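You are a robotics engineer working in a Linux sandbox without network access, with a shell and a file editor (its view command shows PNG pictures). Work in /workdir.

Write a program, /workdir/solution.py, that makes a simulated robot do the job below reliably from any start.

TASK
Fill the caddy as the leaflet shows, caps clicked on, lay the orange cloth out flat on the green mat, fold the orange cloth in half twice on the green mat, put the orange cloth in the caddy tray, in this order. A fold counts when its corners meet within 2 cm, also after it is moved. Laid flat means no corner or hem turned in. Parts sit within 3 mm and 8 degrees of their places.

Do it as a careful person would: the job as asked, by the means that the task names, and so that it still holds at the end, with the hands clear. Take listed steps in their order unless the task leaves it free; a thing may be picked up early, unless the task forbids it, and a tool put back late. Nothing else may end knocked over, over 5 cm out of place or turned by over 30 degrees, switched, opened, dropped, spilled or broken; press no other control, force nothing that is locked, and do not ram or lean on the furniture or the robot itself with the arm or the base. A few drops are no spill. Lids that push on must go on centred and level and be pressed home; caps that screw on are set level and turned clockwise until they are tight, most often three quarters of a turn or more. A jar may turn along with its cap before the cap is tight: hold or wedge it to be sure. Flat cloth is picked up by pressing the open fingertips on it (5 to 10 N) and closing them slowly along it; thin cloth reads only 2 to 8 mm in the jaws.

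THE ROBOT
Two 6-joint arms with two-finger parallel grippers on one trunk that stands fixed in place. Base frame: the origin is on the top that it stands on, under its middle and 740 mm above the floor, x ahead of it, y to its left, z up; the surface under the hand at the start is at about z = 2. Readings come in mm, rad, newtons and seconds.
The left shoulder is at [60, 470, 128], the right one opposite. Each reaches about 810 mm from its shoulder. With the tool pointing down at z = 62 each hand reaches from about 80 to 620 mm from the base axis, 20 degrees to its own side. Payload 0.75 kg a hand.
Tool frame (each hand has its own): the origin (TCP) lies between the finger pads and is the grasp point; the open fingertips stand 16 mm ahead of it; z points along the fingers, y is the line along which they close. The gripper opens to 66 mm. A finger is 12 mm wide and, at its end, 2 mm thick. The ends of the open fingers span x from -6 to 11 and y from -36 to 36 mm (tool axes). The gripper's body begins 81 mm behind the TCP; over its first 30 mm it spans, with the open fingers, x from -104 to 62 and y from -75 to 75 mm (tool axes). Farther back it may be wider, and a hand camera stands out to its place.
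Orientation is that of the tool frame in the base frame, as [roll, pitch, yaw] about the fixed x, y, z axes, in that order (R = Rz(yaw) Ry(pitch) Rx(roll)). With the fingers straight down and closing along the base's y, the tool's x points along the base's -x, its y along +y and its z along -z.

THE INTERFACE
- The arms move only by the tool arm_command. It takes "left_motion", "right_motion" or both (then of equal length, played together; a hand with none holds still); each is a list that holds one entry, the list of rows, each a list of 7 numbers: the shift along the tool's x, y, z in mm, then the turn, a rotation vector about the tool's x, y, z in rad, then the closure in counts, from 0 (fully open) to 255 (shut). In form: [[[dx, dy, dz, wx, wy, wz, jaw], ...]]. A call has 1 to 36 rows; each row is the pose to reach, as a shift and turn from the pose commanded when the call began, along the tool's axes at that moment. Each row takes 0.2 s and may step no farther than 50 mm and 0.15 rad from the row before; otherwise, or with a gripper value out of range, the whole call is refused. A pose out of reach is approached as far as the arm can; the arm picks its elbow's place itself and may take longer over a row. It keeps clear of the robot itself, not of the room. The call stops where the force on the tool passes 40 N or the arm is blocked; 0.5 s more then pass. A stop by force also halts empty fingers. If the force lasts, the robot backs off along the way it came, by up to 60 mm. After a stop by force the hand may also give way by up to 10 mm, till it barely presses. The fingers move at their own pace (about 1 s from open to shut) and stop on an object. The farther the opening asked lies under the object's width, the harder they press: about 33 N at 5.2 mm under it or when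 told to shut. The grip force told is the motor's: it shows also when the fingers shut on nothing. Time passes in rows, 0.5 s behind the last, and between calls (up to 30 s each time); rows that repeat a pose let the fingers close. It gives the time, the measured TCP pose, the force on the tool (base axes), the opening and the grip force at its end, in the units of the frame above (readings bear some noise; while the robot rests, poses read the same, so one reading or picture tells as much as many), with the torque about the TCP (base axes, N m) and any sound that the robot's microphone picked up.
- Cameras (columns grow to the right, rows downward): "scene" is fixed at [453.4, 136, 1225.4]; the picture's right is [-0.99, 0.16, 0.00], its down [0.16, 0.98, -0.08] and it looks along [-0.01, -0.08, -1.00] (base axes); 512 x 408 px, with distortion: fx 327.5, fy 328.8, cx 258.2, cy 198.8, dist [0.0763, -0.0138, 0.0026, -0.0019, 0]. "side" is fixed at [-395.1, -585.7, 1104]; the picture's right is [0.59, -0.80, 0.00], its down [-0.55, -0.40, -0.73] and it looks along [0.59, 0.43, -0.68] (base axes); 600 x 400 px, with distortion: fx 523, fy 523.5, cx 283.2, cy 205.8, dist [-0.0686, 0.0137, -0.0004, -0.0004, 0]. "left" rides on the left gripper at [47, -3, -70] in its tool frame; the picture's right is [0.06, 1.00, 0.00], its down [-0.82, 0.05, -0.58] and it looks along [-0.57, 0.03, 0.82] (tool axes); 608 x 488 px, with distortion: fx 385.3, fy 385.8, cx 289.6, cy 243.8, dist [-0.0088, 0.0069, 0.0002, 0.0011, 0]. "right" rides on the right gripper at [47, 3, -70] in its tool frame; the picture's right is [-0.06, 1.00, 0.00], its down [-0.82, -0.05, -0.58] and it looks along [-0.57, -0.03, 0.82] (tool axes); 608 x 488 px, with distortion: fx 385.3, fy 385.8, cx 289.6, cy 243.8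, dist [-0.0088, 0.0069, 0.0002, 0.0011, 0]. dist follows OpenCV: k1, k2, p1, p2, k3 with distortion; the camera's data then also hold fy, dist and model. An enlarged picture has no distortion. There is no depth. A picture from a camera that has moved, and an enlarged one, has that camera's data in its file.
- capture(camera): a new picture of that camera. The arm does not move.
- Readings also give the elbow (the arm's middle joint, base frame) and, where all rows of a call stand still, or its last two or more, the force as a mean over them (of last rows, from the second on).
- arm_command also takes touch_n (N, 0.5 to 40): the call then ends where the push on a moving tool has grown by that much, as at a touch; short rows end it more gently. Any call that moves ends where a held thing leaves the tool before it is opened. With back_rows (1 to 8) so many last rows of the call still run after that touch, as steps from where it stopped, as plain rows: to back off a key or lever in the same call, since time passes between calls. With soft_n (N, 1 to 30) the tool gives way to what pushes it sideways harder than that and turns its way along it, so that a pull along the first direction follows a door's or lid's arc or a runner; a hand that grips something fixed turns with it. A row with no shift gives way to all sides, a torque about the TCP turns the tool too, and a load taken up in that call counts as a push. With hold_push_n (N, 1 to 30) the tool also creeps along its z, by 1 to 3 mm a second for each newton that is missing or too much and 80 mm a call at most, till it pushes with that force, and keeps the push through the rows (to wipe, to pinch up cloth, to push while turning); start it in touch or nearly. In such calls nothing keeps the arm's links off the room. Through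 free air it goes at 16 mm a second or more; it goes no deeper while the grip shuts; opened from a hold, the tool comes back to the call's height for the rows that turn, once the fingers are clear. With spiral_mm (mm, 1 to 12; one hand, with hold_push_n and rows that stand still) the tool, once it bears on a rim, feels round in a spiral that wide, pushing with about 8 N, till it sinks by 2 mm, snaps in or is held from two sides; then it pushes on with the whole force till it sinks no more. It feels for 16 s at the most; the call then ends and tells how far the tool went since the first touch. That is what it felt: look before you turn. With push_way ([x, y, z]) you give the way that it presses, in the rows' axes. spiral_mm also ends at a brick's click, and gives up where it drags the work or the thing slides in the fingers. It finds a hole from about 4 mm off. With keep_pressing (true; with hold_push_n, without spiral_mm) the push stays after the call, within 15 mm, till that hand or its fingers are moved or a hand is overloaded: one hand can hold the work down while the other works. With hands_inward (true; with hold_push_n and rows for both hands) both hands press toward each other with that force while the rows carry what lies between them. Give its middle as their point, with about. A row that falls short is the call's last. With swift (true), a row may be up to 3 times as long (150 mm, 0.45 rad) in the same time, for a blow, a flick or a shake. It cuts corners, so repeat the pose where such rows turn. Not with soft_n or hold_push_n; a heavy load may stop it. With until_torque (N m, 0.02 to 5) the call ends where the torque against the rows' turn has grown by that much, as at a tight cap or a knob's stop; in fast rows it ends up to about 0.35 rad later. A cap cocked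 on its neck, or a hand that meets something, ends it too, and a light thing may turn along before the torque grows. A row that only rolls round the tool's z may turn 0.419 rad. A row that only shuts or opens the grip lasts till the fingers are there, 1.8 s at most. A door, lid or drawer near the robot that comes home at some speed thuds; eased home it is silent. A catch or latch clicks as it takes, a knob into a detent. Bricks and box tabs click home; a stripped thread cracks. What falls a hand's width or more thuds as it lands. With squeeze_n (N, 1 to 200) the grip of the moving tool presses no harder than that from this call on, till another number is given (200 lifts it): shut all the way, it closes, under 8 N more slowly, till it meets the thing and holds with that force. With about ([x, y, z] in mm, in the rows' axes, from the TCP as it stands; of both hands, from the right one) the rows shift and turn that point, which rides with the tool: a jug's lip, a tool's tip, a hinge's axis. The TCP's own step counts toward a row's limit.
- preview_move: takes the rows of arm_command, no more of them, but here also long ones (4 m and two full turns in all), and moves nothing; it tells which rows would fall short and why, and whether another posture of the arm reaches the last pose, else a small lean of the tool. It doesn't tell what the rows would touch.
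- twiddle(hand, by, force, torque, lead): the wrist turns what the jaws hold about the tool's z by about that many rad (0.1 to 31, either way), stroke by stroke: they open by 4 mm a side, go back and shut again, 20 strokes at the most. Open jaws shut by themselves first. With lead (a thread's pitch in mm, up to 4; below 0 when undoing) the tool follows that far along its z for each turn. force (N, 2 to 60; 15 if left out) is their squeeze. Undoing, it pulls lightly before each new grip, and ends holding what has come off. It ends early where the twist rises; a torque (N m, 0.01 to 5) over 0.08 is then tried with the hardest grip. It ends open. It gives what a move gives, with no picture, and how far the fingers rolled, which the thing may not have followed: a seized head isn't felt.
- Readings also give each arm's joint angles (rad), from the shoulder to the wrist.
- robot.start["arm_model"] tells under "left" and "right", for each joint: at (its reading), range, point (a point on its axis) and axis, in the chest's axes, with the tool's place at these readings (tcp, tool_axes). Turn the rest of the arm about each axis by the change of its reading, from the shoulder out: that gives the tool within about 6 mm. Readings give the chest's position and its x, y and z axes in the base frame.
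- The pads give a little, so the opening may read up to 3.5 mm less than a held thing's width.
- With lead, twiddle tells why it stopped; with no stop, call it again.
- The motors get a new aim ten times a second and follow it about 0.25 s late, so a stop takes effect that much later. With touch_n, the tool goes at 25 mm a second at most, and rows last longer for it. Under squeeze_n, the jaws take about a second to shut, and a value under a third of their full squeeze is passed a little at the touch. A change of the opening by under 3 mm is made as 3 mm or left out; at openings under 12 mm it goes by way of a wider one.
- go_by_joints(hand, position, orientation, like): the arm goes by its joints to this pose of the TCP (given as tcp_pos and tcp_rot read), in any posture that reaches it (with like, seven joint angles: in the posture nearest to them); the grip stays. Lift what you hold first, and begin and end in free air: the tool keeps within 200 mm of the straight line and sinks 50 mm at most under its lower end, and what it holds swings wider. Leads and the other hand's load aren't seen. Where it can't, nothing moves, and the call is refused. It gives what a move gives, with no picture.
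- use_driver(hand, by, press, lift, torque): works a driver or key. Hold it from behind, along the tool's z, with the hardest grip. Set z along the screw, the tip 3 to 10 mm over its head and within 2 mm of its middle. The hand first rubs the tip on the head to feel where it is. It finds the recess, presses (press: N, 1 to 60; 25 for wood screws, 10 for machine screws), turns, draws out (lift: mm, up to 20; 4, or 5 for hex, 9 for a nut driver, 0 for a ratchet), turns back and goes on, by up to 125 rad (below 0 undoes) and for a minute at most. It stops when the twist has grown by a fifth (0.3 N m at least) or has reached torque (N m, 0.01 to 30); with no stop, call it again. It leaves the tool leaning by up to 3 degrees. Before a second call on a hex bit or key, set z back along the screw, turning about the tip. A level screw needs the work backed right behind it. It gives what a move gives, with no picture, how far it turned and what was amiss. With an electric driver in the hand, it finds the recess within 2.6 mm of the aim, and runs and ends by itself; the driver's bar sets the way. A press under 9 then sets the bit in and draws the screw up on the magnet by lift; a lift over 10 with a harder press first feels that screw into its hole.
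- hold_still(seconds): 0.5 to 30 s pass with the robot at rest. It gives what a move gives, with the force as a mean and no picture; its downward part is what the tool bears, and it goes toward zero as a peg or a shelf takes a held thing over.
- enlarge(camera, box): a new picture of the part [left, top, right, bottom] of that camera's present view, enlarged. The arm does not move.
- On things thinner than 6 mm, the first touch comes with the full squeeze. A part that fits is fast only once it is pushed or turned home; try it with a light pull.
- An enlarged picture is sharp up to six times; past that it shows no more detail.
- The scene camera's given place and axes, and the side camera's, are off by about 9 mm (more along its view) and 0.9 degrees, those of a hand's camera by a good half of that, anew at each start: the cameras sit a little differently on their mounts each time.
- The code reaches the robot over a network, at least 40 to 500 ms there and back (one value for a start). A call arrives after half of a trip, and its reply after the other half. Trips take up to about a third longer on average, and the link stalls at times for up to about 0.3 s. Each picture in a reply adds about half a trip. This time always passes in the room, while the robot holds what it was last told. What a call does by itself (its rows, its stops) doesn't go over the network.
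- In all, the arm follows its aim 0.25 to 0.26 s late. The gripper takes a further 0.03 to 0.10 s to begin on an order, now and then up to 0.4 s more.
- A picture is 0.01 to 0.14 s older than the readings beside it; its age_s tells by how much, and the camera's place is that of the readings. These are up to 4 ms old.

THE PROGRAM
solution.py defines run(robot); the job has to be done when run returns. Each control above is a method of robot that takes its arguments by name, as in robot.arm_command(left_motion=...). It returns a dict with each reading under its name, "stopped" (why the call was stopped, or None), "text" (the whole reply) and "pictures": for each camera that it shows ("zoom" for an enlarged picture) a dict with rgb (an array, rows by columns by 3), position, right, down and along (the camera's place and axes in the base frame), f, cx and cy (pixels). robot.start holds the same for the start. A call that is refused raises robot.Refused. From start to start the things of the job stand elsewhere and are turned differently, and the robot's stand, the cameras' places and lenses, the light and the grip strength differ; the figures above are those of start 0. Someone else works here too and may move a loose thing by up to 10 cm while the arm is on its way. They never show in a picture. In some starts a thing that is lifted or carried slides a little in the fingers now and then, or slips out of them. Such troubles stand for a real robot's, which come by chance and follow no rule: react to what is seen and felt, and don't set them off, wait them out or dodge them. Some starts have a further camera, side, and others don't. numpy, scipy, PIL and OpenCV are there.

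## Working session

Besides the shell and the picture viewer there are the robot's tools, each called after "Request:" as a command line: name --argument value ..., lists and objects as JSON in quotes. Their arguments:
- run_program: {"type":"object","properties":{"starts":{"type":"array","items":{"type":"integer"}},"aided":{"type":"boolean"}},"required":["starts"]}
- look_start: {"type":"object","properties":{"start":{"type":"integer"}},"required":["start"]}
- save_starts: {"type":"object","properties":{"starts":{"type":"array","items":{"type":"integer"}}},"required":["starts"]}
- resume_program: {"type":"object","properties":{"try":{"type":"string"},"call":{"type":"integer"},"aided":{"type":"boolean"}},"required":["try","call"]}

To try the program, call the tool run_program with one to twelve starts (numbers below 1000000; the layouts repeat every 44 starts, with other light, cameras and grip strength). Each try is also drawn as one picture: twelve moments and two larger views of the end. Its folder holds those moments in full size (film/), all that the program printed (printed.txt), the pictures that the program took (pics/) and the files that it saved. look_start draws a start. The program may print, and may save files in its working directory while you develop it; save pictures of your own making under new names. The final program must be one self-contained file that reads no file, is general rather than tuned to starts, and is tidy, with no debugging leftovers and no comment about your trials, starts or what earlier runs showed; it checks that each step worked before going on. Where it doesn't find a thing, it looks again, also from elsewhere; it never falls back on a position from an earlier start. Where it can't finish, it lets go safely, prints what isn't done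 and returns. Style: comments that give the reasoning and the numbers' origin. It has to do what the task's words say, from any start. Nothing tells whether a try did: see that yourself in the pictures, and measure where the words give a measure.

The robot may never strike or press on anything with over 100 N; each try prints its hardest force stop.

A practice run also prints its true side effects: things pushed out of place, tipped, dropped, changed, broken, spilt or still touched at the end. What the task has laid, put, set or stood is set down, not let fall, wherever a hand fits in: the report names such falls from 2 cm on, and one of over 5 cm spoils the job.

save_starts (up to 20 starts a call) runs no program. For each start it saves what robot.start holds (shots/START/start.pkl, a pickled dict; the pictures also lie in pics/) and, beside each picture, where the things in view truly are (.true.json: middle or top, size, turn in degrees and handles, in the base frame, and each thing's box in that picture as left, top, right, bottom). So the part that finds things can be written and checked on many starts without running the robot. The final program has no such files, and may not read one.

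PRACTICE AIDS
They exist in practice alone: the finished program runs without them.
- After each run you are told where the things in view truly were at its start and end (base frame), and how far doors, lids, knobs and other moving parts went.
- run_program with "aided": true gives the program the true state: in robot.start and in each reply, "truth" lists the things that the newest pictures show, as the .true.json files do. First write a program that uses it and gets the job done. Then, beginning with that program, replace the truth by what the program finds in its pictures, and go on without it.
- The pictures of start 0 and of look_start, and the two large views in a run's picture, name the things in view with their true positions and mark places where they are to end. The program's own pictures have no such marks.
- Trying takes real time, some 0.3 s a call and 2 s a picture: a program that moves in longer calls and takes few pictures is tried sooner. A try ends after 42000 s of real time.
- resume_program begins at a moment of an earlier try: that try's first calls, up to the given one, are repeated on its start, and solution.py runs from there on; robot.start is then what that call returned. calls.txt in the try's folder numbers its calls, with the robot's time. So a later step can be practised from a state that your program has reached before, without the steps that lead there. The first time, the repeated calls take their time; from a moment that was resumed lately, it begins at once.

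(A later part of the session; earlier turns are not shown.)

```bash
cd /workdir; cat src/c_rig.py
```

```text
# ---------------------------------------------------------------------------
# The robot as a whole: moving its arms to true poses, and looking.
# ---------------------------------------------------------------------------

ROW_TIME, ROWS_A_CALL = 0.2, 36
SHUT, FULL_WIDTH = 255, 66.0
# Views of a point from which an arm's errors can be told apart, as
# (heading away from the arm's own, lean, spin, distance).
CALIBRATION_VIEWS = [(0, 0.0, 0, 400), (0.45, 0.35, 0.3, 280), (0, 0.0, 0.9, 260), (0, 0.55, 0, 270),
                     (-0.45, 0.3, -0.3, 250), (0, 0.0, -0.9, 260)]


def jaw_for(width):
    return int(round(np.clip(SHUT * (1 - width / FULL_WIDTH), 0, SHUT)))


def jaw_steps(arm, count):
    """Even steps to the opening asked for.  Under 12 mm the gripper follows no small steps, so that part is one."""
    jaws = np.linspace(jaw_for(arm.width), arm.jaw, count + 1)[1:]
    return np.where(jaws > jaw_for(13), max(arm.jaw, jaw_for(13)), jaws)


class Rig:
    def __init__(self, robot):
        self.robot = robot
        self.left, self.right = Arm("left", robot.start), Arm("right", robot.start)
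        self.arms = (self.left, self.right)
        self.fixed_cameras = [name for name in ("scene", "side") if name in robot.start["pictures"]]
        self.caddy = self.mat = self.landmarks = None
        self.surveyed, self.heard = False, []

    def rows_for(self, arm, poses):
        """What the joints have to read at each of these true poses."""
        plan = [arm.joints_for(pose, 0.08) for pose in poses]
        if any(q is None for q in plan):
            raise Setback("the %s hand cannot reach %s" % (arm.name, poses[-1][0].round()))
        return plan

    def move(self, paths, speed=190.0, turning=0.55, jaws=None, rest=0, free=True, **options):
        """Takes each arm's tool through its list of true poses along straight lines, in step.

        Speed is in mm/s and turning in rad/s.  `free` says that nothing pushes on the tools, so
        that where they end tells of the joints' friction.
        """
        corners = {arm: [arm.target or arm.pose] + list(path) for arm, path in paths.items()}
        poses = {arm: [] for arm in paths}
        for k in range(len(next(iter(paths.values())))):
            seconds = max(max(length(c[k + 1][0] - c[k][0]) / speed,
                              length(turn_of(c[k][1].T @ c[k + 1][1])) / turning) for c in corners.values())
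            count = max(1, int(np.ceil(seconds / ROW_TIME)))
            for arm, c in corners.items():
                poses[arm] += [between(c[k], c[k + 1], (n + 1) / count) for n in range(count)]
        plans = {arm: self.rows_for(arm, poses[arm] + poses[arm][-1:] * rest) for arm in paths}
        for arm, path in paths.items():
            arm.target = path[-1]
        return self.play(plans, jaws, free, **options)

    def swing(self, goals, jaws=None):
        """Takes each arm to a true pose by turning its joints evenly, which no wrist can snag on."""
        ends = {arm: self.rows_for(arm, [pose])[0] for arm, pose in goals.items()}
        count = 1 + int(max(np.abs(q - arm.q).max() for arm, q in ends.items()) / 0.12)
        for arm, pose in goals.items():
            arm.target = pose
        return self.play({arm: list(np.linspace(arm.q, q, count + 1)[1:]) for arm, q in ends.items()}, jaws)

    def play(self, plans, jaws=None, free=True, **options):
        """Sends each arm through its list of joint readings; returns the last reply."""
        before = {arm: arm.q for arm in plans}
        for arm, jaw in (jaws or {}).items():
            arm.jaw = jaw
        steps = {arm: [(arm.forward(arm.q), arm.aim)] + [(arm.forward(q), arm.command_for(q)) for q in plan]
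                 for arm, plan in plans.items()}
        rows = {arm: [] for arm in plans}
        for k in range(1, len(next(iter(steps.values())))):
            # A row may step 50 mm and 0.15 rad at the most; a longer one is cut up.
            count = 1 + int(max(max(length(s[k][1][0] - s[k - 1][1][0]) / 48,
                                    length(turn_of(s[k - 1][1][1].T @ s[k][1][1])) / 0.135) for s in steps.values()))
            for arm, s in steps.items():
                rows[arm] += [tuple(between(a, b, (n + 1) / count) for a, b in zip(s[k - 1], s[k]))
                              for n in range(count)]
        first, total = 0, len(next(iter(rows.values())))
        while first < total:
            # Beyond 1.4 rad from a call's start, rotation vectors step farther than their turns do.
            last = first + 1
            while last < min(total, first + ROWS_A_CALL) and all(
                    length(turn_of(arm.aim[1].T @ rows[arm][last][1][1])) < 1.4 for arm in rows):
                last += 1
            reply = self.send({arm: rows[arm][first:last] for arm in rows}, **options)
            first = total if reply["stopped"] else last
        for arm in plans:
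            if free and not reply["stopped"]:
                arm.learn(before[arm])
        return reply

    def send(self, rows, gradually=False, **options):
        """One call.  Rows are (reading expected, pose commanded) for each arm.

        The fingers are told their new opening at once, or gradually over the rows.
        """
        motions = {}
        for arm, steps in rows.items():
            position, axes = arm.aim
            jaws = jaw_steps(arm, len(steps)) if gradually else [arm.jaw] * len(steps)
            motions[arm.name + "_motion"] = [[
                [*map(float, axes.T @ (aim[0] - position)), *map(float, turn_of(axes.T @ aim[1])), int(round(jaw))]
                for (_, aim), jaw in zip(steps, jaws)]]
        reply = self.robot.arm_command(**motions, **options)
        self.heard.append(str(reply.get("heard", "")))
        shortfalls = [float(mm) + 100 * float(rad) for mm, rad in re.findall(r"short by ([\d.]+) mm and ([\d.]+) rad", reply["text"])]
        if max(shortfalls, default=0) > 15 and not reply["stopped"] and any(
                np.abs(motion)[..., :6].max() > 1e-6 for motion in motions.values()):
            reply["stopped"] = "out of reach"
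        for arm in self.arms:
            arm.read(reply)
        for arm, steps in rows.items():
            expected, arm.aim = steps[-1]
            if "is now the measured one" in (reply["stopped"] or "") and "touch_n" not in options:
                arm.aim = arm.reading
            elif reply["stopped"]:
                # The robot has put the command where the tool got to, which only the readings tell.
                expected, aim = min(steps, key=lambda step: length(step[0][0] - arm.reading[0])
                                    + 100 * length(turn_of(step[0][1].T @ arm.reading[1])))
                arm.aim = (aim[0] + arm.reading[0] - expected[0], aim[1])
            elif "hold_push_n" in options:
                ahead = arm.aim[1] @ options.get("push_way", Z)
                arm.aim = (arm.aim[0] + ahead * (ahead @ (arm.reading[0] - expected[0])), arm.aim[1])
            else:
                continue
            arm.goal, arm.target, arm.aim_known = arm.q, None, False
        if reply["stopped"] and "touch_n" not in options and "spiral_mm" not in options:
            raise Setback("a move was stopped: " + reply["stopped"])
        return reply

    def stay(self, jaws, rows=1, **options):
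        """Works the fingers and leaves the commanded poses as they are."""
        for arm, jaw in jaws.items():
            arm.jaw = jaw
        return self.send({arm: [(arm.reading, arm.aim)] * rows for arm in jaws}, **options)

    def settle(self, arms, within=1.5, tries=3):
        """Repeats the last pose until the tools stand that near to it."""
        for _ in range(tries):
            off = [arm for arm in arms if length(arm.pose[0] - arm.target[0]) > within]
            if not off:
                return
            for arm in off:
                arm.goal = arm.q
            self.move({arm: [arm.target] for arm in off})

    def ease_in(self, arm, pose):
        """Comes down on a pose from 20 mm above it, and returns the picture taken there.

        Every joint gets a run-up well beyond its friction, always from the same side.  So the tool
        ends within about half a millimetre of where it did the time before.
        """
        q, above = self.rows_for(arm, [pose, raised(pose, 20)])
        above = np.where(np.abs(q - above) < 0.002, q, above)
        # What the way down lacks of that is made up beforehand, up there, where nothing is near.
        extra = np.where(q > above, 1, -1) * np.maximum(0.012 + FRICTION - np.abs(q - above), 0)
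        arm.target = pose
        self.play({arm: [above] + [above - share * extra for share in (1, 1, 0.5)]
                   + list(np.linspace(above, q, 6))}, free=False)
        return self.picture(arm)

    def ease_on(self, arm, depth):
        """Goes straight down from where the tool is.  Joints that would barely move are left stuck."""
        change = self.rows_for(arm, [raised(arm.pose, -depth)])[0] - arm.q
        shares = np.linspace(0, 1, 4 + int(depth / 6))[1:]
        self.play({arm: [arm.goal + share * change * (np.abs(change) > 0.0015) for share in shares]}, free=False)
        arm.target = None

    def picture(self, arm):
        """A picture from the hand's camera, with the pose that the camera truly has."""
        picture = self.robot.capture(camera=arm.name)["pictures"][arm.name]
        if arm.gains is None:
            arm.gains = white_balance(picture["rgb"])
        camera = Camera(picture, arm.gains)
        arm.read_camera(camera)
        return camera.placed(*arm.eye(arm.pose))

    def learn_from(self, arm, camera):
        """Refines the arm's errors by the landmarks in its newest picture, and places that anew."""
        span, slack = (0.14, 15) if not arm.sightings else (0.05, 8) if len(arm.sightings) < 4 else (0.012, 3)
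        seen = Sighting(camera, self.landmarks, span, slack)
        if seen.good:
            arm.sightings.append((arm.q, seen))
            calibrate(self.arms, self.landmarks, 0.01 if self.surveyed else 100)
        return camera.placed(*arm.eye(arm.pose))

    def look(self, arm):
        return self.learn_from(arm, self.picture(arm))

    def view_of(self, arm, point, aside=0.0, lean=0.0, spin=0.0, distance=300.0, high=0.2):
        """The tool's pose that shows the point `high` rad above the picture's middle, clear of the fingers."""
        axes = tool_axes(arm.heading(point) + aside, lean, spin)
        sight = axes @ arm.mount[1] @ unit([0, -np.tan(high), 1])
        return np.asarray(point) - distance * sight - axes @ arm.mount[0], axes

    def home(self, arm):
        """A pose above the table in front of the arm's shoulder, out of the other arm's way."""
        inward = -np.sign(arm.shoulder[1])
        return at_height(arm.shoulder + 250 * level(0.3 * inward), 280), tool_axes(0.3 * inward)

    def fix_aim(self, arm):
        """Makes the commanded pose known: rows go from it, and go_by_joints alone sets it outright."""
        arm.goal = arm.q
        aim = arm.command_for(arm.q)
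        try:
            reply = self.robot.go_by_joints(hand=arm.name, position=aim[0].tolist(),
                                            orientation=Rotation.from_matrix(aim[1]).as_euler("xyz").tolist(),
                                            like=np.insert(arm.q * arm.signs, 2, 0).tolist())
        except self.robot.Refused:
            return
        arm.read(reply)
        arm.aim, arm.aim_known, arm.goal, arm.target = aim, not reply["stopped"], arm.q, None

    def rise(self, arms, height=240):
        """Lifts the hands straight up, as near to this height as they can."""
        paths = {}
        for arm in arms:
            place, axes = arm.pose
            poses = [(at_height(place, max(place[2], z)), axes) for z in np.arange(height, 0, -20)]
            paths[arm] = [next((pose for pose in poses if arm.reaches(pose)), arm.pose)]
            arm.target = None
        self.move(paths, free=False)

    def go_home(self, arms):
        self.rise(arms)
        for arm in arms:
            self.fix_aim(arm)
        self.swing({arm: self.home(arm) for arm in arms})

    def find_station(self, rough):
        """Finds caddy and mat with the left hand's camera.  The caddy so found anchors the frame."""
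        for view in CALIBRATION_VIEWS:
            self.swing({self.left: self.view_of(self.left, at_height(rough.place, 10) - 30 * Y, *view[:3], 400)})
            camera = self.picture(self.left)
            self.caddy = find_caddy(camera)
            seen = self.caddy and Sighting(camera, [self.caddy], 0.1, 25)
            self.mat = seen and seen.good and find_mat(seen.camera, self.caddy)
            if self.mat:
                self.mat.loose, self.landmarks = 8.0, [self.caddy, self.mat]
                self.learn_from(self.left, camera)
                return
        raise Trouble("the caddy and the mat were not found")

    def survey(self):
        """Finds the mat and the caddy, and calibrates both arms on them."""
        self.go_home(self.arms)
        for name in self.fixed_cameras:
            picture = self.robot.capture(camera=name)["pictures"][name]
            rough = find_caddy(Camera(picture, white_balance(picture["rgb"])))
            if rough:
                break
        else:
            raise Trouble("no fixed camera shows the caddy")
        self.find_station(rough)
        for arm in self.arms:
            # The caddy has the most edges; where it is out of reach, the arm's side of the mat serves.
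            middle = self.mat.world([0, np.sign(arm.shoulder[1]) * 130, 0])
            point = self.caddy.world([90, -50, 10]) if arm is self.left else self.mat.world([60, 90, 0])
            pictures = []
            for target in (point, middle, self.mat.world([0, 0, 0])):
                for view in CALIBRATION_VIEWS[len(arm.sightings) == 1:]:
                    poses = [self.view_of(arm, place, *view) for place in (target, middle)]
                    self.swing({arm: poses[0] if arm.reaches(poses[0], 0.6) else poses[1]})
                    pictures.append(self.look(arm).rgb)
                # The last view is of the mat alone, against which the black fingertips stand out.
                self.swing({arm: self.view_of(arm, middle, 0, 0.15, 0, 300)})
                camera = self.picture(arm)
                arm.tips = find_tips(arm, pictures + [camera.rgb])
                self.learn_from(arm, camera)
                if len(arm.sightings) >= 5 and arm.tips is not None:
                    break
            else:
                raise Trouble("the %s hand's camera could not be calibrated" % arm.name)
            self.swing({arm: self.home(arm)})
            self.mat.loose = 0.5
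        # The caddy is loose: from here on it is tracked, and only the mat still serves for calibration.
        self.surveyed = self.caddy.stale = True
        self.caddy = self.mat.caddy = Caddy(self.caddy.place)
```

```bash
cd /workdir; cat src/e_caddy.py | head -450
```

```text
# ---------------------------------------------------------------------------
# Filling the caddy.  The left hand does it all: the leaflet stands in the right one's way.
# ---------------------------------------------------------------------------

LEANS = np.r_[np.arange(0, 0.8, 0.05), np.arange(0.8, 1.07, 0.025)]
# A part that had to be taken with more lean than this is stood down and taken anew from above.
MOST_LEAN = 0.42
# Free spots for that, in the mat's axes: near enough for upright fingers, far enough for leaning ones.
STAGES = [(60, 160), (100, 160), (20, 160), (100, 100), (20, 100), (60, 40), (170, 300), (170, 380)]
# Views of the table as (point in the mat's axes, spin); the first two cover where the parts stand.
TABLE_VIEWS = [((200, 440), 0), ((220, 170), 0), ((240, 300), 0.5), ((130, 60), -0.4), ((60, 470), 0.4),
               ((0, 200), 0), ((0, -60), 0)]
# The wells leave 0.6 mm of play.  If a part doesn't sink in where it is seen to fit, it is tried
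# this far off, first along the camera's line of sight, where the pictures tell least.
NUDGES = [(0, 0), (0, 0), (0.9, 0), (-0.9, 0), (0, 0.9), (0, -0.9), (1.7, 0), (-1.7, 0)]


class Way:
    """Poses from the cruising height down to a hold, and the least room that they leave."""

    def __init__(self, poses, heading, lean, gap):
        self.poses, self.heading, self.lean, self.gap = poses, heading, lean, gap


class CaddyWork:
    def __init__(self, rig):
        self.rig, self.arm, self.parts = rig, rig.left, make_parts()
        # The part in the fingers, its foot and axis in the tool's axes, and the lean it was taken with.
        self.load = self.hold = self.lean = None

    def note(self, *a):
        pass

    # Planning.

    def gap(self, poses, width, skip, load=None):
        """The least room that the hand, and the points of its load, have at these poses."""
        fingers = finger_points(width)
        own = np.vstack([HAND_BODY, fingers, LINE_OF_SIGHT] + ([] if load is None else [load]))
        points = np.array([place + own @ axes.T for place, axes in poses])
        hand = points[:, :len(HAND_BODY) + len(fingers)].reshape(-1, 3)
        every = points.reshape(-1, 3)
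        gaps = [room_gap(self.rig.mat, every), 4 + points[:, :len(HAND_BODY), 2].min(),
                4 + box_gap(self.rig.caddy.own(hand), np.r_[-CADDY_HALF, 0], np.r_[CADDY_HALF, CADDY_TOP]).min()]
        return min(gaps + [part_gap(part, every) for part in self.parts if part.foot is not None and part not in skip])

    def way_in(self, pose, heading, lean, part, foot, upright):
        """The best of a few ways down to this pose."""
        load, best = (part.skin((foot, Z)) - pose[0]) @ pose[1], None
        # Far out, the hand has to come up as it draws back, or the wrist would straighten.
        for slant, easing in [(0, 0)] if upright or lean == 0 else [(0.8, 0), (0.4, 0), (0.8, 0.5), (0.4, 0.5), (0, 0)]:
            back = (CRUISE - foot[2]) * (Z - slant * np.tan(lean) * level(heading))
            poses = [tip_pose(pose[0] + pose[1] @ TIP + share * back,
                              turn(np.cross(Z, level(heading)) * easing * lean * share) @ pose[1])
                     for share in np.linspace(1, 0, 7)]
            if all(self.arm.reaches(poses[k], elbow) for k, elbow in ((0, 0.5), (2, 0.42), (4, 0.36), (5, 0.36))):
                way = Way(poses, heading, lean, self.gap(poses, part.opening, [part, part.on] if upright else [part], load))
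                best = way if best is None or way.gap > best.gap else best
                if best.gap > 6:
                    break
        return best

    def best_way(self, part, foot, leans, upright=False):
        """The way to hold a part at `foot` that leaves room, leans little and strains the arm least."""
        own, best = self.arm.heading(foot), (-np.inf, None)
        for lean in leans:
            if best[0] > 10 - 20 * lean:
                break
            for aside in np.arange(-7, 8) * np.pi / 8 if lean < 0.25 else np.arange(-5, 6) * 0.2:
                heading = own + aside
                pose = self.held_pose(foot, heading, lean) if self.load else grip_pose(part, foot, heading, lean)
                q = pose and self.arm.joints_for(pose)
                if q is None or q[2] < 0.36 or q[4] < 0.25 or np.abs(q[[3, 5]]).max() > 2.7:
                    continue
                way = self.way_in(pose, heading, lean, part, foot, upright)
                if way and way.gap > 0:
                    worth = (min(way.gap, 10) + 3 * min(way.gap - 4, 0) - 20 * lean - 0.8 * abs(aside)
                             - 30 * max(0.7 - q[2], 0))
                    best = max(best, (worth, way), key=lambda entry: entry[0])
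        return best[1]

    def held_pose(self, foot, heading, lean):
        """The tool's pose that stands the load upright on `foot`."""
        axes = tool_axes(heading, lean)
        tilt = np.cross(axes @ self.hold[1], Z)
        axes = turn(unit(tilt) * np.arccos(np.clip(Z @ axes @ self.hold[1], -1, 1))) @ axes
        return foot - axes @ self.hold[0], axes

    def load_pose(self, pose=None):
        place, axes = pose or self.arm.pose
        return place + axes @ self.hold[0], axes @ self.hold[1]

    def travel(self, pose, jaw=None):
        """Swings to a pose at the cruising height or above; by way of home, if that leaves more room."""
        rig, arm = self.rig, self.arm
        poses = [arm.truly(q) for q in np.linspace(arm.q, rig.rows_for(arm, [pose])[0], 9)]
        load = self.load.skin(self.hold) if self.load else None
        room = [self.gap(some, FULL_WIDTH, [self.load], load) for some in (poses[1:-1], poses[::8])]
        if room[0] < min(6, room[1] - 2):
            rig.swing({arm: rig.home(arm)})
        rig.swing({arm: pose}, jaws=None if jaw is None else {arm: jaw})

    # Looking.

    def cover(self, camera, skip=(), pose=None):
        """Labels with -1 on the fingers, their load and the parts whose places are known."""
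        cover = finger_cover(camera, pose or self.arm.pose, self.arm.width)
        for part in self.parts:
            if part is self.load:
                part.draw(cover, camera, False, self.load_pose(pose))
            elif part.foot is not None and part not in skip:
                part.draw(cover, camera, False)
        return cover

    def table_spots(self):
        """Every 2 mm of the table and the mat in front of the left arm on which a part can stand."""
        own = np.stack(np.meshgrid(np.arange(-200, 368, 2.0), np.arange(-240, 585, 2.0), [0.0]), -1).reshape(-1, 3)
        own[:, 2] = MAT_TOP * np.all(np.abs(own[:, :2]) < MAT_HALF, 1)
        spots = self.rig.mat.world(own[(own[:, 0] < 165) | (own[:, 1] > -20)])
        return spots[np.any(np.abs(self.rig.caddy.own(spots)[:, :2]) > CADDY_HALF + 5, 1)]

    def overlook(self, point, spin=0.0, distance=430.0):
        rig, arm = self.rig, self.arm
        views = (rig.view_of(arm, point, 0, lean, spin, distance, 0.25) for lean in np.arange(0, 1.01, 0.1))
        view = next((view for view in views if arm.reaches(view, 0.6)), None)
        if view:
            self.travel(view)
        return rig.look(arm)

    def find_parts(self):
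        """Finds all the parts that are still to be put in, since any of them may have been moved."""
        wanted = [part for part in self.parts if not part.done and part is not self.load]
        views, spots = [], self.table_spots()
        for part in wanted:
            part.foot = None
        for point, spin in TABLE_VIEWS:
            camera = self.overlook(self.rig.mat.world([*point, 20]), spin)
            views.append((camera, self.cover(camera)))
            # The big, many-coloured ones go first, so that their bits aren't taken for small ones.
            for part in sorted(wanted, key=lambda part: (part.on is not None, -part.radius)) * (len(views) > 1):
                if part.foot is None:
                    part.foot = find_standing(part, views, spots)
                    for camera, cover in views * (part.foot is not None):
                        part.draw(cover, camera, False)
            if all(part.foot is not None for part in wanted):
                break
        self.note("found", None)

    def spot(self, part, camera, reach):
        """Refines where a standing part is; False if the picture doesn't show it there."""
        behind = [other for other in self.parts if other.foot is not None and
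                  length(other.middle - camera.position) >= length(part.middle - camera.position)]
        fit = PartFit(camera, part, (part.foot, Z), np.diag([reach, reach, 1, 0, 0, 0]), self.cover(camera, behind), reach)
        self.note("spot", part, fit, camera)
        if fit.good:
            part.foot = fit.pose[0]
        return fit.good

    def check_load(self, camera):
        """Measures how the load sits in the fingers: where it was, or else where it has slid to."""
        place, axes = self.arm.pose
        # A black part has no edge against the black fingers, and a cap's outline hardly tells its tilt.
        cover = finger_cover(camera, (place, axes), self.arm.width - 3) * (self.load.profile[0, 2] == BLACK)
        fits, tilt = [], 0.01 if self.load.on else 0.1
        for shifts, tilts, reach in (([1, 0.5, 1], [0.01, 0.01, 0], 2), ([4, 1, 4], [0.01, tilt, 0], 6)):
            spread = np.zeros((6, 6))
            spread[:3, :3], spread[3:, 3:] = axes * shifts, axes * tilts
            fits.append(PartFit(camera, self.load, self.load_pose(), spread, cover, reach))
        fit = fits[1] if fits[1].share > fits[0].share + 0.12 else fits[0]
        self.note("load", self.load, fit, camera, fits)
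        if fit.share < 0.3 or self.arm.width < self.load.radius:
            raise Setback("the %s is not seen in the fingers" % self.load.name)
        self.hold = ((fit.pose[0] - place) @ axes, fit.pose[1] @ axes)

    def check_upright(self):
        if length(self.hold[1] - Z @ tool_axes(0, self.lean)) > 0.1:
            raise Setback("the %s has tipped in the fingers" % self.load.name)

    def track_caddy(self, camera, guess):
        """Moves the caddy, and what it holds, to where the picture shows it; False if not near the guess."""
        caddy = Caddy(guess.place)
        caddy.empty = self.rig.caddy.empty
        seen = Sighting(camera, [caddy], 0.06, 15, self.cover(camera) < 0)
        if seen.good:
            # The camera's pose is known, so whatever it seems to be off by is the caddy's doing.
            carry = camera.axes @ seen.camera.axes.T
            middle = camera.position + carry @ (at_height(seen.places, CADDY_TOP) - seen.camera.position)
            self.shift_caddy(np.r_[middle[:2], seen.places[2] + turn_of(carry)[2]])
        return seen.good

    def look_for_caddy(self):
        """Finds the caddy anew, wherever it has been pushed; returns the picture that shows it."""
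        for spin in (0, 0.6, -0.6):
            camera = self.overlook(self.rig.caddy.world([90, 0, 20]), spin, 430)
            if self.track_caddy(camera, self.rig.caddy):
                return camera
            found = find_caddy(camera)
            if found and self.track_caddy(camera, found):
                return camera
        raise Trouble("the caddy was not found again")

    def shift_caddy(self, place):
        caddy = self.rig.caddy
        for part in self.parts:
            if part.done:
                part.foot = caddy.world(caddy.own(part.foot), place)
        caddy.place = place

    # Handling.

    def pick(self, part):
        """Takes a standing part and lifts it."""
        rig, arm = self.rig, self.arm
        # At the arm's full stretch the fingertips may stop a little short of the part's middle.
        for short in (0, 3, 6):
            planned = part.foot - short * level(arm.heading(part.foot))
            way = self.best_way(part, planned, LEANS)
            if way:
                break
        else:
            raise Trouble("the hand cannot get at the " + part.name)
        self.note("pick", part, way)
        self.travel(way.poses[0], jaw_for(part.opening))
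        # The first look is from as far up the way as shows the whole part.
        k = next((k for k in (3, 4) if arm.lens.placed(*arm.eye(way.poses[k])).sees(part.skin((part.foot, Z)), 8).all()), 5)
        rig.move({arm: way.poses[1:k + 1]})
        for _ in range(4):
            if not self.spot(part, rig.picture(arm), 4) or length(part.foot - planned) > 14:
                rig.move({arm: way.poses[k::-1]})
                part.foot = None
                raise Setback("the %s is not where it was" % part.name)
            part.foot[2] = planned[2] + np.clip(part.foot[2] - planned[2], -1.5, 1.5)
            for share in np.linspace(1, 0, 7):
                shift = part.foot - planned - (1 - share) * level(way.heading) * ((part.foot - planned) @ level(way.heading))
                poses = [(place + shift, axes) for place, axes in way.poses]
                if all(arm.reaches(pose, 0.33) for pose in poses):
                    break
            if k == 6 and length(arm.pose[0] - poses[6][0]) < 2:
                break
            rig.move({arm: poses[min(k + 1, 5):6] + [raised(poses[6], 2)]}, speed=100)
            rig.move({arm: poses[6:]}, free=False)
            k = 6
        place, axes = arm.pose
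        self.hold, self.lean = ((part.foot - place) @ axes * [1, 0, 1], Z @ axes), way.lean
        rig.stay({arm: SHUT})
        # The pads give, so a held thing reads up to 3.5 mm too narrow.
        if not -4.5 < arm.width - 2 * part.radius + 1 * (part.on is None) < 2:
            rig.stay({arm: jaw_for(part.opening)})
            rig.move({arm: poses[5::-1]})
            part.foot = None
            raise Setback("the fingers missed the " + part.name)
        self.load, part.foot = part, None
        rig.move({arm: [raised(poses[6], 4)] + poses[5::-1]}, speed=130)
        self.check_load(rig.picture(arm))

    def let_go(self, way):
        """Opens the fingers, leaves the load where it stands and draws back along the way."""
        rig, arm, part = self.rig, self.arm, self.load
        part.foot, self.load = self.load_pose()[0], None
        rig.stay({arm: jaw_for(part.opening - 4)})
        aside = (arm.pose[0] - way.poses[6][0]) * [1, 1, 0]
        arm.target = None
        rig.move({arm: [(place + aside, axes) for place, axes in way.poses[4::-2]]}, speed=130, free=False)
        if not arm.aim_known:
            rig.fix_aim(arm)

    def stage(self):
        """Stands the load down where upright fingers can take it."""
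        rig, arm, part = self.rig, self.arm, self.load
        spots = []
        for own in STAGES:
            foot = rig.mat.world([*own, MAT_TOP * (own[1] < MAT_HALF[1])])
            way = self.best_way(part, foot, [self.lean])
            if way:
                room = self.gap([grip_pose(part, foot, arm.heading(foot), 0)], part.opening, [])
                spots.append((min(way.gap, room, 6), foot, way))
                if spots[-1][0] == 6:
                    break
        if not spots:
            raise Trouble("there is no free spot to stand the %s on" % part.name)
        _, foot, way = max(spots, key=lambda spot: spot[0])
        self.travel(way.poses[0])
        rig.move({arm: way.poses[1:6]}, speed=130)
        self.check_load(rig.picture(arm))
        end = self.held_pose(foot, way.heading, way.lean)
        rig.move({arm: [raised(end, 6)]}, speed=60)
        rig.move({arm: [raised(end, -2.5)]}, speed=30, free=False)
        self.let_go(way)
        part.foot[2] = foot[2]

    def seat_of(self, part):
        """Where the part's foot is to end, and how far above that it first meets the well or its holder."""
        if part.well:
            return at_height(self.rig.caddy.well(part.well), CADDY_FLOOR), CADDY_TOP - CADDY_FLOOR
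        return part.on.foot + part.seat * Z, part.depth

    def sight_seat(self, part, way):
        """Looks past the load at its well or holder from close by, so that the arm's errors cancel."""
        rig, arm = self.rig, self.arm
        seat, depth = self.seat_of(part)
        marks = (part.on.around(np.array([[0.5], [0.75]]) * part.on.height, part.on.radius, np.arange(0, 6.2, 0.4))[0].reshape(-1, 3)
                 if part.on else round_edge(seat + depth * Z, part.radius + 3, BRIGHTER)[:, :3])
        top, best = seat + (max(depth, part.on.height - part.seat if part.on else 0) + 12) * Z, (-np.inf, way.poses[0])
        for offset in itertools.product((-20, 0, 20), (-48, -32, -16, 0, 16, 32, 48), (0, 20, 50)):
            pose = self.held_pose(top + turn(Z * way.heading) @ offset, way.heading, way.lean)
            camera = arm.lens.placed(*arm.eye(pose))
            clear = sample(self.cover(camera, [part.on], pose), camera.project(marks), 0) == 0
            worth = (camera.sees(marks, 8) & clear).mean() - length(offset) / 200
            if worth > best[0] and arm.reaches(pose) and self.gap([pose], arm.width, [], part.skin(self.hold)) > 6:
                best = (worth, pose)
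        pose = best[1]
        rig.move({arm: [(at_height(pose[0], max(pose[0][2], arm.pose[0][2])), pose[1]), pose]}, speed=130)
        camera = rig.picture(arm)
        self.check_load(camera)
        self.check_upright()
        if part.on:
            return self.spot(part.on, camera, 3)
        well = find_well(camera, rig.caddy.well(part.well), WELLS[part.well][2], self.cover(camera))
        self.note("well", part, well, camera)
        if well is not None:
            self.shift_caddy(rig.caddy.place + well - rig.caddy.well(part.well))
        return well is not None

    def enter(self, part, way):
        """Lowers the load till it has sunk into its well or onto its holder; False if it never does."""
        rig, arm = self.rig, self.arm
        seat, depth = self.seat_of(part)
        # The first approach can be 5 mm off, so it stays above the spray's nozzle.
        hover = 3.5 + (max(part.on.height - part.seat - depth, 0) if part.on else 0)
        over = self.held_pose(seat + (depth + hover + 20) * Z, way.heading, way.lean)
        height = max(over[0][2], arm.pose[0][2])
        rig.move({arm: [(at_height(arm.pose[0], height), over[1]), (at_height(over[0], height), over[1]), over]}, speed=120)
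        bias, gains = np.zeros(3), itertools.chain([0.8, 0.8, 0.5], itertools.repeat(0.35))
        for along, across in NUDGES:
            mouth = seat + depth * Z + along * level(way.heading) + across * level(way.heading + np.pi / 2)
            for within in np.arange(0.4, 1, 0.08):
                self.check_load(rig.ease_in(arm, self.held_pose(mouth + hover * Z - bias, way.heading, way.lean)))
                miss = self.load_pose()[0] - mouth - hover * Z
                self.note("hover", part, self.load_pose()[0] - mouth)
                self.check_upright()
                bias, ready, hover = bias + next(gains) * miss, length(miss[:2]) < within and hover < 5, 3.5
                if ready:
                    break
            # The soft joints keep the push to some 10 N if the load lands on the rim.
            rig.ease_on(arm, np.clip(3.5 + miss[2], 0, 8) + 4.3)
            rig.picture(arm)
            self.note("peck", part, self.load_pose()[0] - mouth)
            if self.load_pose()[0][2] < mouth[2] - 2.3:
                return True
        return False

    def press_home(self, part):
        """Presses on the cap with the shut fingertips, till it is heard to snap on."""
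        rig, arm = self.rig, self.arm
        top = part.foot + part.height * Z
        pose = tip_pose(top, tool_axes(arm.heading(top)))
        rig.move({arm: [(at_height(pose[0], arm.pose[0][2]), pose[1])]}, jaws={arm: SHUT})
        for force in (30, 36, 40, 40):
            rig.move({arm: [raised(pose, 20), raised(pose, 7)]}, speed=100)
            rig.settle([arm], 1.2, 2)
            way = arm.sinking_way()
            if force <= 30:
                reply = rig.stay({arm: SHUT}, rows=8, hold_push_n=force, push_way=(way @ arm.aim[1]).tolist())
            else:
                reply = rig.send({arm: [(raised(arm.reading, -min(deep, 7)), (arm.aim[0] + deep * way, arm.aim[1]))
                                        for deep in range(3, 48, 3)]}, touch_n=force)
            self.note("press", part, force, reply, arm.pose[0] - pose[0])
            rig.move({arm: [raised(arm.pose, 20), tip_pose(at_height(top, CRUISE + 15), pose[1])]}, speed=130, free=False)
            rig.fix_aim(arm)
            if "snap" in " ".join(rig.heard):
                break
        rig.stay({arm: 0})

    def put_in(self, part):
        """Carries the load to its place in the caddy and leaves it there."""
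        rig, arm = self.rig, self.arm
        rig.heard.clear()
        for _ in range(3):
            way = self.best_way(part, self.seat_of(part)[0], [self.lean], upright=True)
            if way is None:
                raise Setback("there is no room for the hand at the %s's place" % part.name)
            self.note("put", part, way)
            self.travel(way.poses[0])
            if self.sight_seat(part, way):
                break
            rig.rise([arm], way.poses[0][0][2])
            self.look_for_caddy()
        else:
            raise Setback("the %s's place is not seen" % part.name)
        if not self.enter(part, way):
            raise Setback("the %s does not go into its place" % part.name)
        seat = self.seat_of(part)[0]
        rig.ease_on(arm, max(1, self.load_pose()[0][2] - seat[2] + 2.5))
        self.note("in", part, self.load_pose()[0] - seat)
        self.let_go(way)
        part.foot, part.done = seat, True
        rig.caddy.empty.discard(part.well)
        if part.on and "snap" not in " ".join(rig.heard):
            self.press_home(part)
        clicked = part.on and "snap" in " ".join(rig.heard)
        if self.spot(part, rig.picture(arm), 4) or self.spot(part, self.look_for_caddy(), 4):
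            # The caddy is light, and may have slid a little under the push.
            seat = self.seat_of(part)[0]
            moved, part.foot = part.foot - seat, seat
            self.shift_caddy(rig.caddy.place + moved * [1, 1, 0])
        elif not clicked:
            part.foot, part.done = None, False
            rig.caddy.empty |= {part.well} - {None}
            raise Setback("the %s is not seen in its place" % part.name)
        if part.on and not clicked:
            print("The %s was not heard to click on." % part.name)

    def recover(self):
        """After a setback: gets the hand clear, and stands down whatever it still holds."""
        rig, arm = self.rig, self.arm
        rig.rise([arm], CRUISE + 60)
        rig.fix_aim(arm)
        if self.load and arm.width < self.load.radius:
            self.load = None
        if self.load:
            self.stage()

    def fill(self):
        self.find_parts()
        for part in self.parts:
            for _ in range(7):
                try:
                    if part.foot is None:
                        self.find_parts()
                    if part.foot is None:
                        raise Trouble("the %s was not found" % part.name)
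                    self.pick(part)
                    if self.lean > MOST_LEAN:
                        self.stage()
                        continue
                    self.put_in(part)
                    break
                except Setback as setback:
                    self.note("setback", part, setback)
                    self.recover()
            else:
                raise Trouble("the %s could not be put in" % part.name)
```

```bash
cd /workdir; cat src/dev.py; cat src/devc.py; cat x20.py x32.py; cat kl.py fl.py
```

```text
# ---- dev only ----
import builtins, pickle, time, traceback
np.set_printoptions(suppress=True,linewidth=200,precision=1)
def print(*a):
    with open('out.txt','a') as f: builtins.print(*a,file=f)
class Spy:
    def __init__(s,robot):
        s._r=robot; s.start=robot.start; s.Refused=robot.Refused; s.log=[]; s.t0=time.time(); s.last=robot.start; s.truth={}; s.npic=0; s.quiet=False
        s.note(robot.start); s.my=s.truth['green mat']['top'][1] if 'green mat' in s.truth else None
    def note(s,r):
        T=r.get('truth') or []
        for t in (T['things'] if isinstance(T,dict) else T): s.truth[t['name']]=t
    def __getattr__(s,k):
        f=getattr(s._r,k)
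        def g(**kw):
            r=f(**kw); s.note(r)
            d={a:v for a,v in r.items() if a!='pictures'}; d.update(call=k,kw=kw,wall=time.time()-s.t0); s.log.append(d)
            if 'time_s' in r: s.last=r
            if k=='go_by_joints' and not s.quiet: print(f"  #{len(s.log)} t={r['time_s']} gbj {kw['hand']}",np.array(r[kw['hand']+'_tcp_pos'])-kw['position'],r['stopped'])
            if k=='arm_command' and not s.quiet:
                o={a:v for a,v in kw.items() if 'motion' not in a}
                for h in ('left','right'):
                    if h+'_motion' in kw:
                        arm=getattr(DEV['rig'],h); arm.read(r); p=arm.pose[0]; m=kw[h+'_motion'][0]
                        print(f"  #{len(s.log)} t={r['time_s']} w={time.time()-s.t0:.0f} {h[0]} n={len(m)} jaw={m[-1][6]} p={p} err={(p-arm.target[0]) if arm.target else ''} F={r[h+'_wrist_force']} wd={r[h+'_width']} {o or ''}")
            if r.get('stopped'): print(f'     #{len(s.log)} TEXT',r['stopped'][:160])
            if 'heard' in r: print(f'     #{len(s.log)} SOUND',r['heard'])
            return r
        return g
DEV={}
def tw(p):
    """true base frame -> my frame"""
    rig=DEV['rig']; return rig.mat.world(np.array(p,float)-[374,rig.robot.my,0])
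def tcloth(tag=''):
    c=DEV['rig'].robot.truth['orange cloth']; C=tw(c['own_corners'])
    if tag: print('  CLOTH',tag,C.round().astype(int).tolist(),c['lies_open'],c['top_z'])
    return C
def film(name,P,half=260):
    rig=DEV['rig']; r=rig.robot
    if name not in rig.fixed_cameras: return
    c=Camera(r.start['pictures'][name]); u=c.project(np.array(P,float)); k=half*c.focus[0]/c.depth(P); H,W=c.rgb.shape[:2]
    r.enlarge(camera=name,box=[int(v) for v in (max(0,u[0]-k*W/H),max(0,u[1]-k),min(W,u[0]+k*W/H),min(H,u[1]+k))])
_lf=Rig.learn_from
def _learn_from(self,arm,camera):
    n=len(arm.sightings); c=_lf(self,arm,camera)
    if len(arm.sightings)>n:
        s=arm.sightings[-1][1]; d=s.change[:3]+np.cross(s.change[3:6],arm.pose[0]-s.camera.position)
        print(f'  #{len(self.robot.log)} sight {arm.name} n={s.count} share={s.share:.2f} tip moved {d} rot {length(s.change[3:6])*57.3:.2f}')
    else: print(f'  #{len(self.robot.log)} no sighting {arm.name}')
    return c
Rig.learn_from=_learn_from
def dev_run(robot,job):
    spy=Spy(robot); rig=DEV['rig']=Rig(spy)
    try: job(rig)
    except Exception: print(traceback.format_exc())
    finally: pickle.dump(spy.log,open('log.pkl','wb'))
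def save_outline(o,tag,marks=()):
    """plan picture of an outline + its cameras, for offline work"""
    C=tcloth(); n=len(DEV['rig'].robot.log)+DEV.get('base',0); save_state()
    pickle.dump(dict(cams=[{k:v for k,v in c.__dict__.items() if k!="smooth"} for c in o.cameras],around=o.origin+330,C=C,mat=DEV['rig'].mat.place,tag=tag,marks=marks),open(f'o{n:03d}.pkl','wb'))
def save_state():
    rig=DEV['rig']; keep=lambda o,drop:{k:v for k,v in o.__dict__.items() if k not in drop}
    pickle.dump(dict(arms=[dict(keep(a,('sightings','lens')),sightings=[(q,dict(equations=s.equations,places=s.places,pose=(s.camera.position,s.camera.axes))) for q,s in a.sightings]) for a in rig.arms],
        mat=rig.mat.place,anchor=rig.landmarks[0].place,caddy=rig.caddy.place,empty=rig.caddy.empty,my=rig.robot.my,truth=rig.robot.truth),open(f's{len(rig.robot.log)+DEV.get("base",0):03d}.pkl','wb'))
def resume_run(robot,job,run,call):
    import types
    st=pickle.load(open(f'/workdir/runs/{run}/s{call:03d}.pkl','rb')); start=pickle.load(open(f'/workdir/shots/{int(run.split("start")[1])%44}/start.pkl','rb'))
    spy=Spy(robot); spy.start=start; spy.truth=st['truth']; spy.my=st['my']; rig=DEV['rig']=Rig(spy); DEV['base']=call
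    rig.caddy=Caddy(st['caddy']); rig.caddy.empty=st['empty']; rig.mat=Mat(st['mat'],rig.caddy); rig.mat.loose=.5; rig.surveyed=True; an=Caddy(st.get('anchor',st['caddy'])); an.stale=True; rig.landmarks=[an,rig.mat]
    for a,d in zip(rig.arms,st['arms']):
        a.__dict__.update(d); a.gains=d.get('gains'); a.sightings=[(q,types.SimpleNamespace(equations=s['equations'],places=s['places'],camera=a.lens.placed(*s['pose']))) for q,s in d['sightings']]
    try: job(rig)
    except Exception: print(traceback.format_exc())
    finally: pickle.dump(spy.log,open('log.pkl','wb'))
# ---- dev: caddy notes ----
NAMES=dict(zip(['spray','putty pot','swab tube','teal cap','purple cap','black cap','brush'],['screen spray','putty pot','yellow swab tube','teal spray cap','purple pot cap','black tube cap','red dust brush']))
SHOTS=[]
def tpart(p):
    t=DEV['rig'].robot.truth.get(NAMES[p.name])
    return (np.full(3,np.nan),None) if t is None else (tw(t['centre'])-Z*p.height/2,t.get('tilt'))
def _cnote(B,tag,part,*a):
    rig=B.rig; n=len(rig.robot.log)+DEV.get('base',0); f2=lambda v:np.array2string(np.asarray(v),precision=2); t=f'#{n} t={rig.robot.last.get("time_s")} {tag} {part and part.name}'
    tr=tpart(part) if part else None
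    if tag=='found': print(t,[(p.name[:3],None if p.foot is None else length(p.foot-tpart(p)[0]).round(1).item()) for p in B.parts if not p.done])
    elif tag in('pick','put'): print(t.upper(),part.foot,'lean %.2f head %.2f gap %.1f'%(a[0].lean,a[0].heading,a[0].gap))
    elif tag=='spot': print('  ',t,'moved',f2(a[0].pose[0]-part.foot),'vs true',a[0].pose[0]-tr[0],tr[1],a[0].count,'%.2f'%a[0].share)
    elif tag=='load': print('  ',t,'moved',f2((a[0].pose[0]-B.load_pose()[0])@B.arm.pose[1]),'tilt',(a[0].pose[1]-B.load_pose()[1])@B.arm.pose[1][:,:2]*57.3,'vs true',a[0].pose[0]-tr[0],tr[1],[round(float(f.share),2) for f in a[2]],'w',B.arm.width)
    elif tag=='well': print('  ',t,None if a[0] is None else f2(a[0]-rig.caddy.well(part.well)))
    elif tag in('hover','peck','in'): print('  ',t,f2(a[0]),'F',B.arm.force)
    elif tag=='press': print('  ',t,a[0],a[1].get('heard'),a[2],'true',tr[0]-tpart(part.on)[0],tr[1],tpart(part.on)[1],'F',B.arm.force)
    else: print(t,*a)
    cam=next((c for c in a if isinstance(c,Camera)),None)
    if cam: SHOTS.append(dict(n=n,tag=tag,part=part.name,cam={k:v for k,v in cam.__dict__.items() if k!='smooth'},pose=B.arm.pose,width=B.arm.width,mat=rig.mat.place,caddy=rig.caddy.place,truth={p.name:tpart(p) for p in B.parts},guess={p.name:p.foot for p in B.parts},hold=B.hold,load=B.load and B.load.name))
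CaddyWork.note=_cnote
def job(rig):
    r=rig.robot; r.quiet=True; rig.survey(); save_state(); B=CaddyWork(rig)
    try:
        B.fill(); B.look_for_caddy(); print('END',rig.caddy.place,[(p.name[:3],(tpart(p)[0]-p.foot).round().tolist(),tpart(p)[1]) for p in B.parts])
    finally: pickle.dump(SHOTS,open('shots.pkl','wb')); save_state()
def run(robot): dev_run(robot,job)
STATES=[('042_start4',170,104),('013_start4',104),('013_start2',108),('013_start0',90),('036_start14',276),('036_start19',182),('036_start22',274)]
def job(rig):
    r=rig.robot; r.quiet=True; w=Folding(rig); o=w.look(w.spot); w.note('flat',o)
    if o.area>40000:
        o=w.fold_first(o); w.is_folded(o,(276,138))
        w.fold_second(o)
    o=w.look(w.middle+69*X); w.is_folded(o,138)
    w.carry(o); o=w.look(rig.caddy.world(TRAY_MIDDLE)); w.is_folded(o,138)
def run(robot):
    now=robot.hold_still(seconds=0.5)
    def t(s):
        d=[d for d in pickle.load(open(f'/workdir/runs/{s[0]}/log.pkl','rb'))[:s[1]-(s[2] if len(s)>2 else 0)] if 'time_s' in d][-1]
        return abs(d['time_s']-now['time_s'])/100+sum(np.abs(np.subtract(d[k],now[k])).sum() for k in ('left_joint angles','right_joint angles'))
    resume_run(robot,job,*min(STATES,key=t)[:2])
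"""compact cloth log: kl.py RUN starts|all [tags regex]"""
import sys,re,glob,ast,numpy as np
run=sys.argv[1]; S=sys.argv[2].split(',') if sys.argv[2]!='all' else sorted((d.split('start')[1] for d in glob.glob(f'runs/{run}_start*')),key=int); pat=sys.argv[3] if len(sys.argv)>3 else None
for s in S:
    out=[]
    for l in open(f'runs/{run}_start{s}/out.txt'):
        if l.startswith('K '):
            h,tag,wd,t=l.rstrip().split('|'); tag=tag.strip(); n=h.split()[1]
            C=np.array(ast.literal_eval(t[:t.rindex(']')+1])) if t else None; op=t.split()[-2] if t else ''
            if pat:
                if re.search(pat,tag): out.append(f'\n  {n} {tag} {wd.strip()} {t.replace(" ","").replace("]]","]] ")}')
            elif tag.startswith('square'): out.append(f' {n}[{tag.split()[1][:4]}/{op}]')
            elif tag.startswith('pair'): out.append(' P('+' '.join(x.split('/')[0] for x in tag.split()[2:])+')')
            elif tag.startswith('taut'): out.append('t'+tag.split()[1]+'/'+tag.split()[3])
            elif tag.startswith('setback'): out.append(' !'+tag[8:40])
            elif tag in('shut','pinch'): out.append('x' if '0.0' in wd.replace(' ','').strip('[]').split(',') else '.')
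            elif tag.startswith('box'): out.append(f' {tag}')
            elif tag in('smooth','flat','end'): out.append(' '+tag.upper())
            elif re.match('trail|far|apex',tag): out.append(' '+tag.rsplit('/',1)[0].replace(' ',''))
        elif re.match(r'VARIANT|\w*(Error|Trouble|Setback|Refused)',l): out.append(' '+l.strip()[:90])
    print(s,''.join(out))
"""fold log: fl.py RUNglob [-v]; corners relative to the mean of the two lowest-moving ones"""
import sys,glob,re,json,numpy as np,itertools
for f in sorted(sum((glob.glob(f'/workdir/runs/{r}_*/out.txt') for r in sys.argv[1].split(',')),[])):
    print('==',f.split('/')[-2]); on=False; pat=sys.argv[2] if len(sys.argv)>2 else 'box|clamped|pinched|setback'
    for l in open(f):
        if l.startswith('K '):
            p=l.split('|'); on|=p[1].startswith('flat')
            if not on or not re.search(pat,p[1]): continue
            m=re.match(r'(\[\[.*\]\]) (\S+) (\S+)',p[3])
            if not m: print(p[0].split()[1],p[1],p[2]); continue
            C=np.array(json.loads(m[1])); D=np.linalg.norm(C[:,None]-C,axis=-1); s=np.sort(D[np.triu_indices(4,1)])
            print(p[0].split()[1],p[1].replace(', ',',').replace('.0',''),p[2].replace(' ',''),'pairs %.0f %.0f'%tuple(s[:2]) if s[-1]>100 else 'MAX %.0f'%s[-1],m[1].replace(' ',''),m[3])
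        elif 'Setback' in l and 'raise' not in l or 'Error' in l or 'Trouble:' in l or 'TEXT' in l: print(l.strip()[:170])
```

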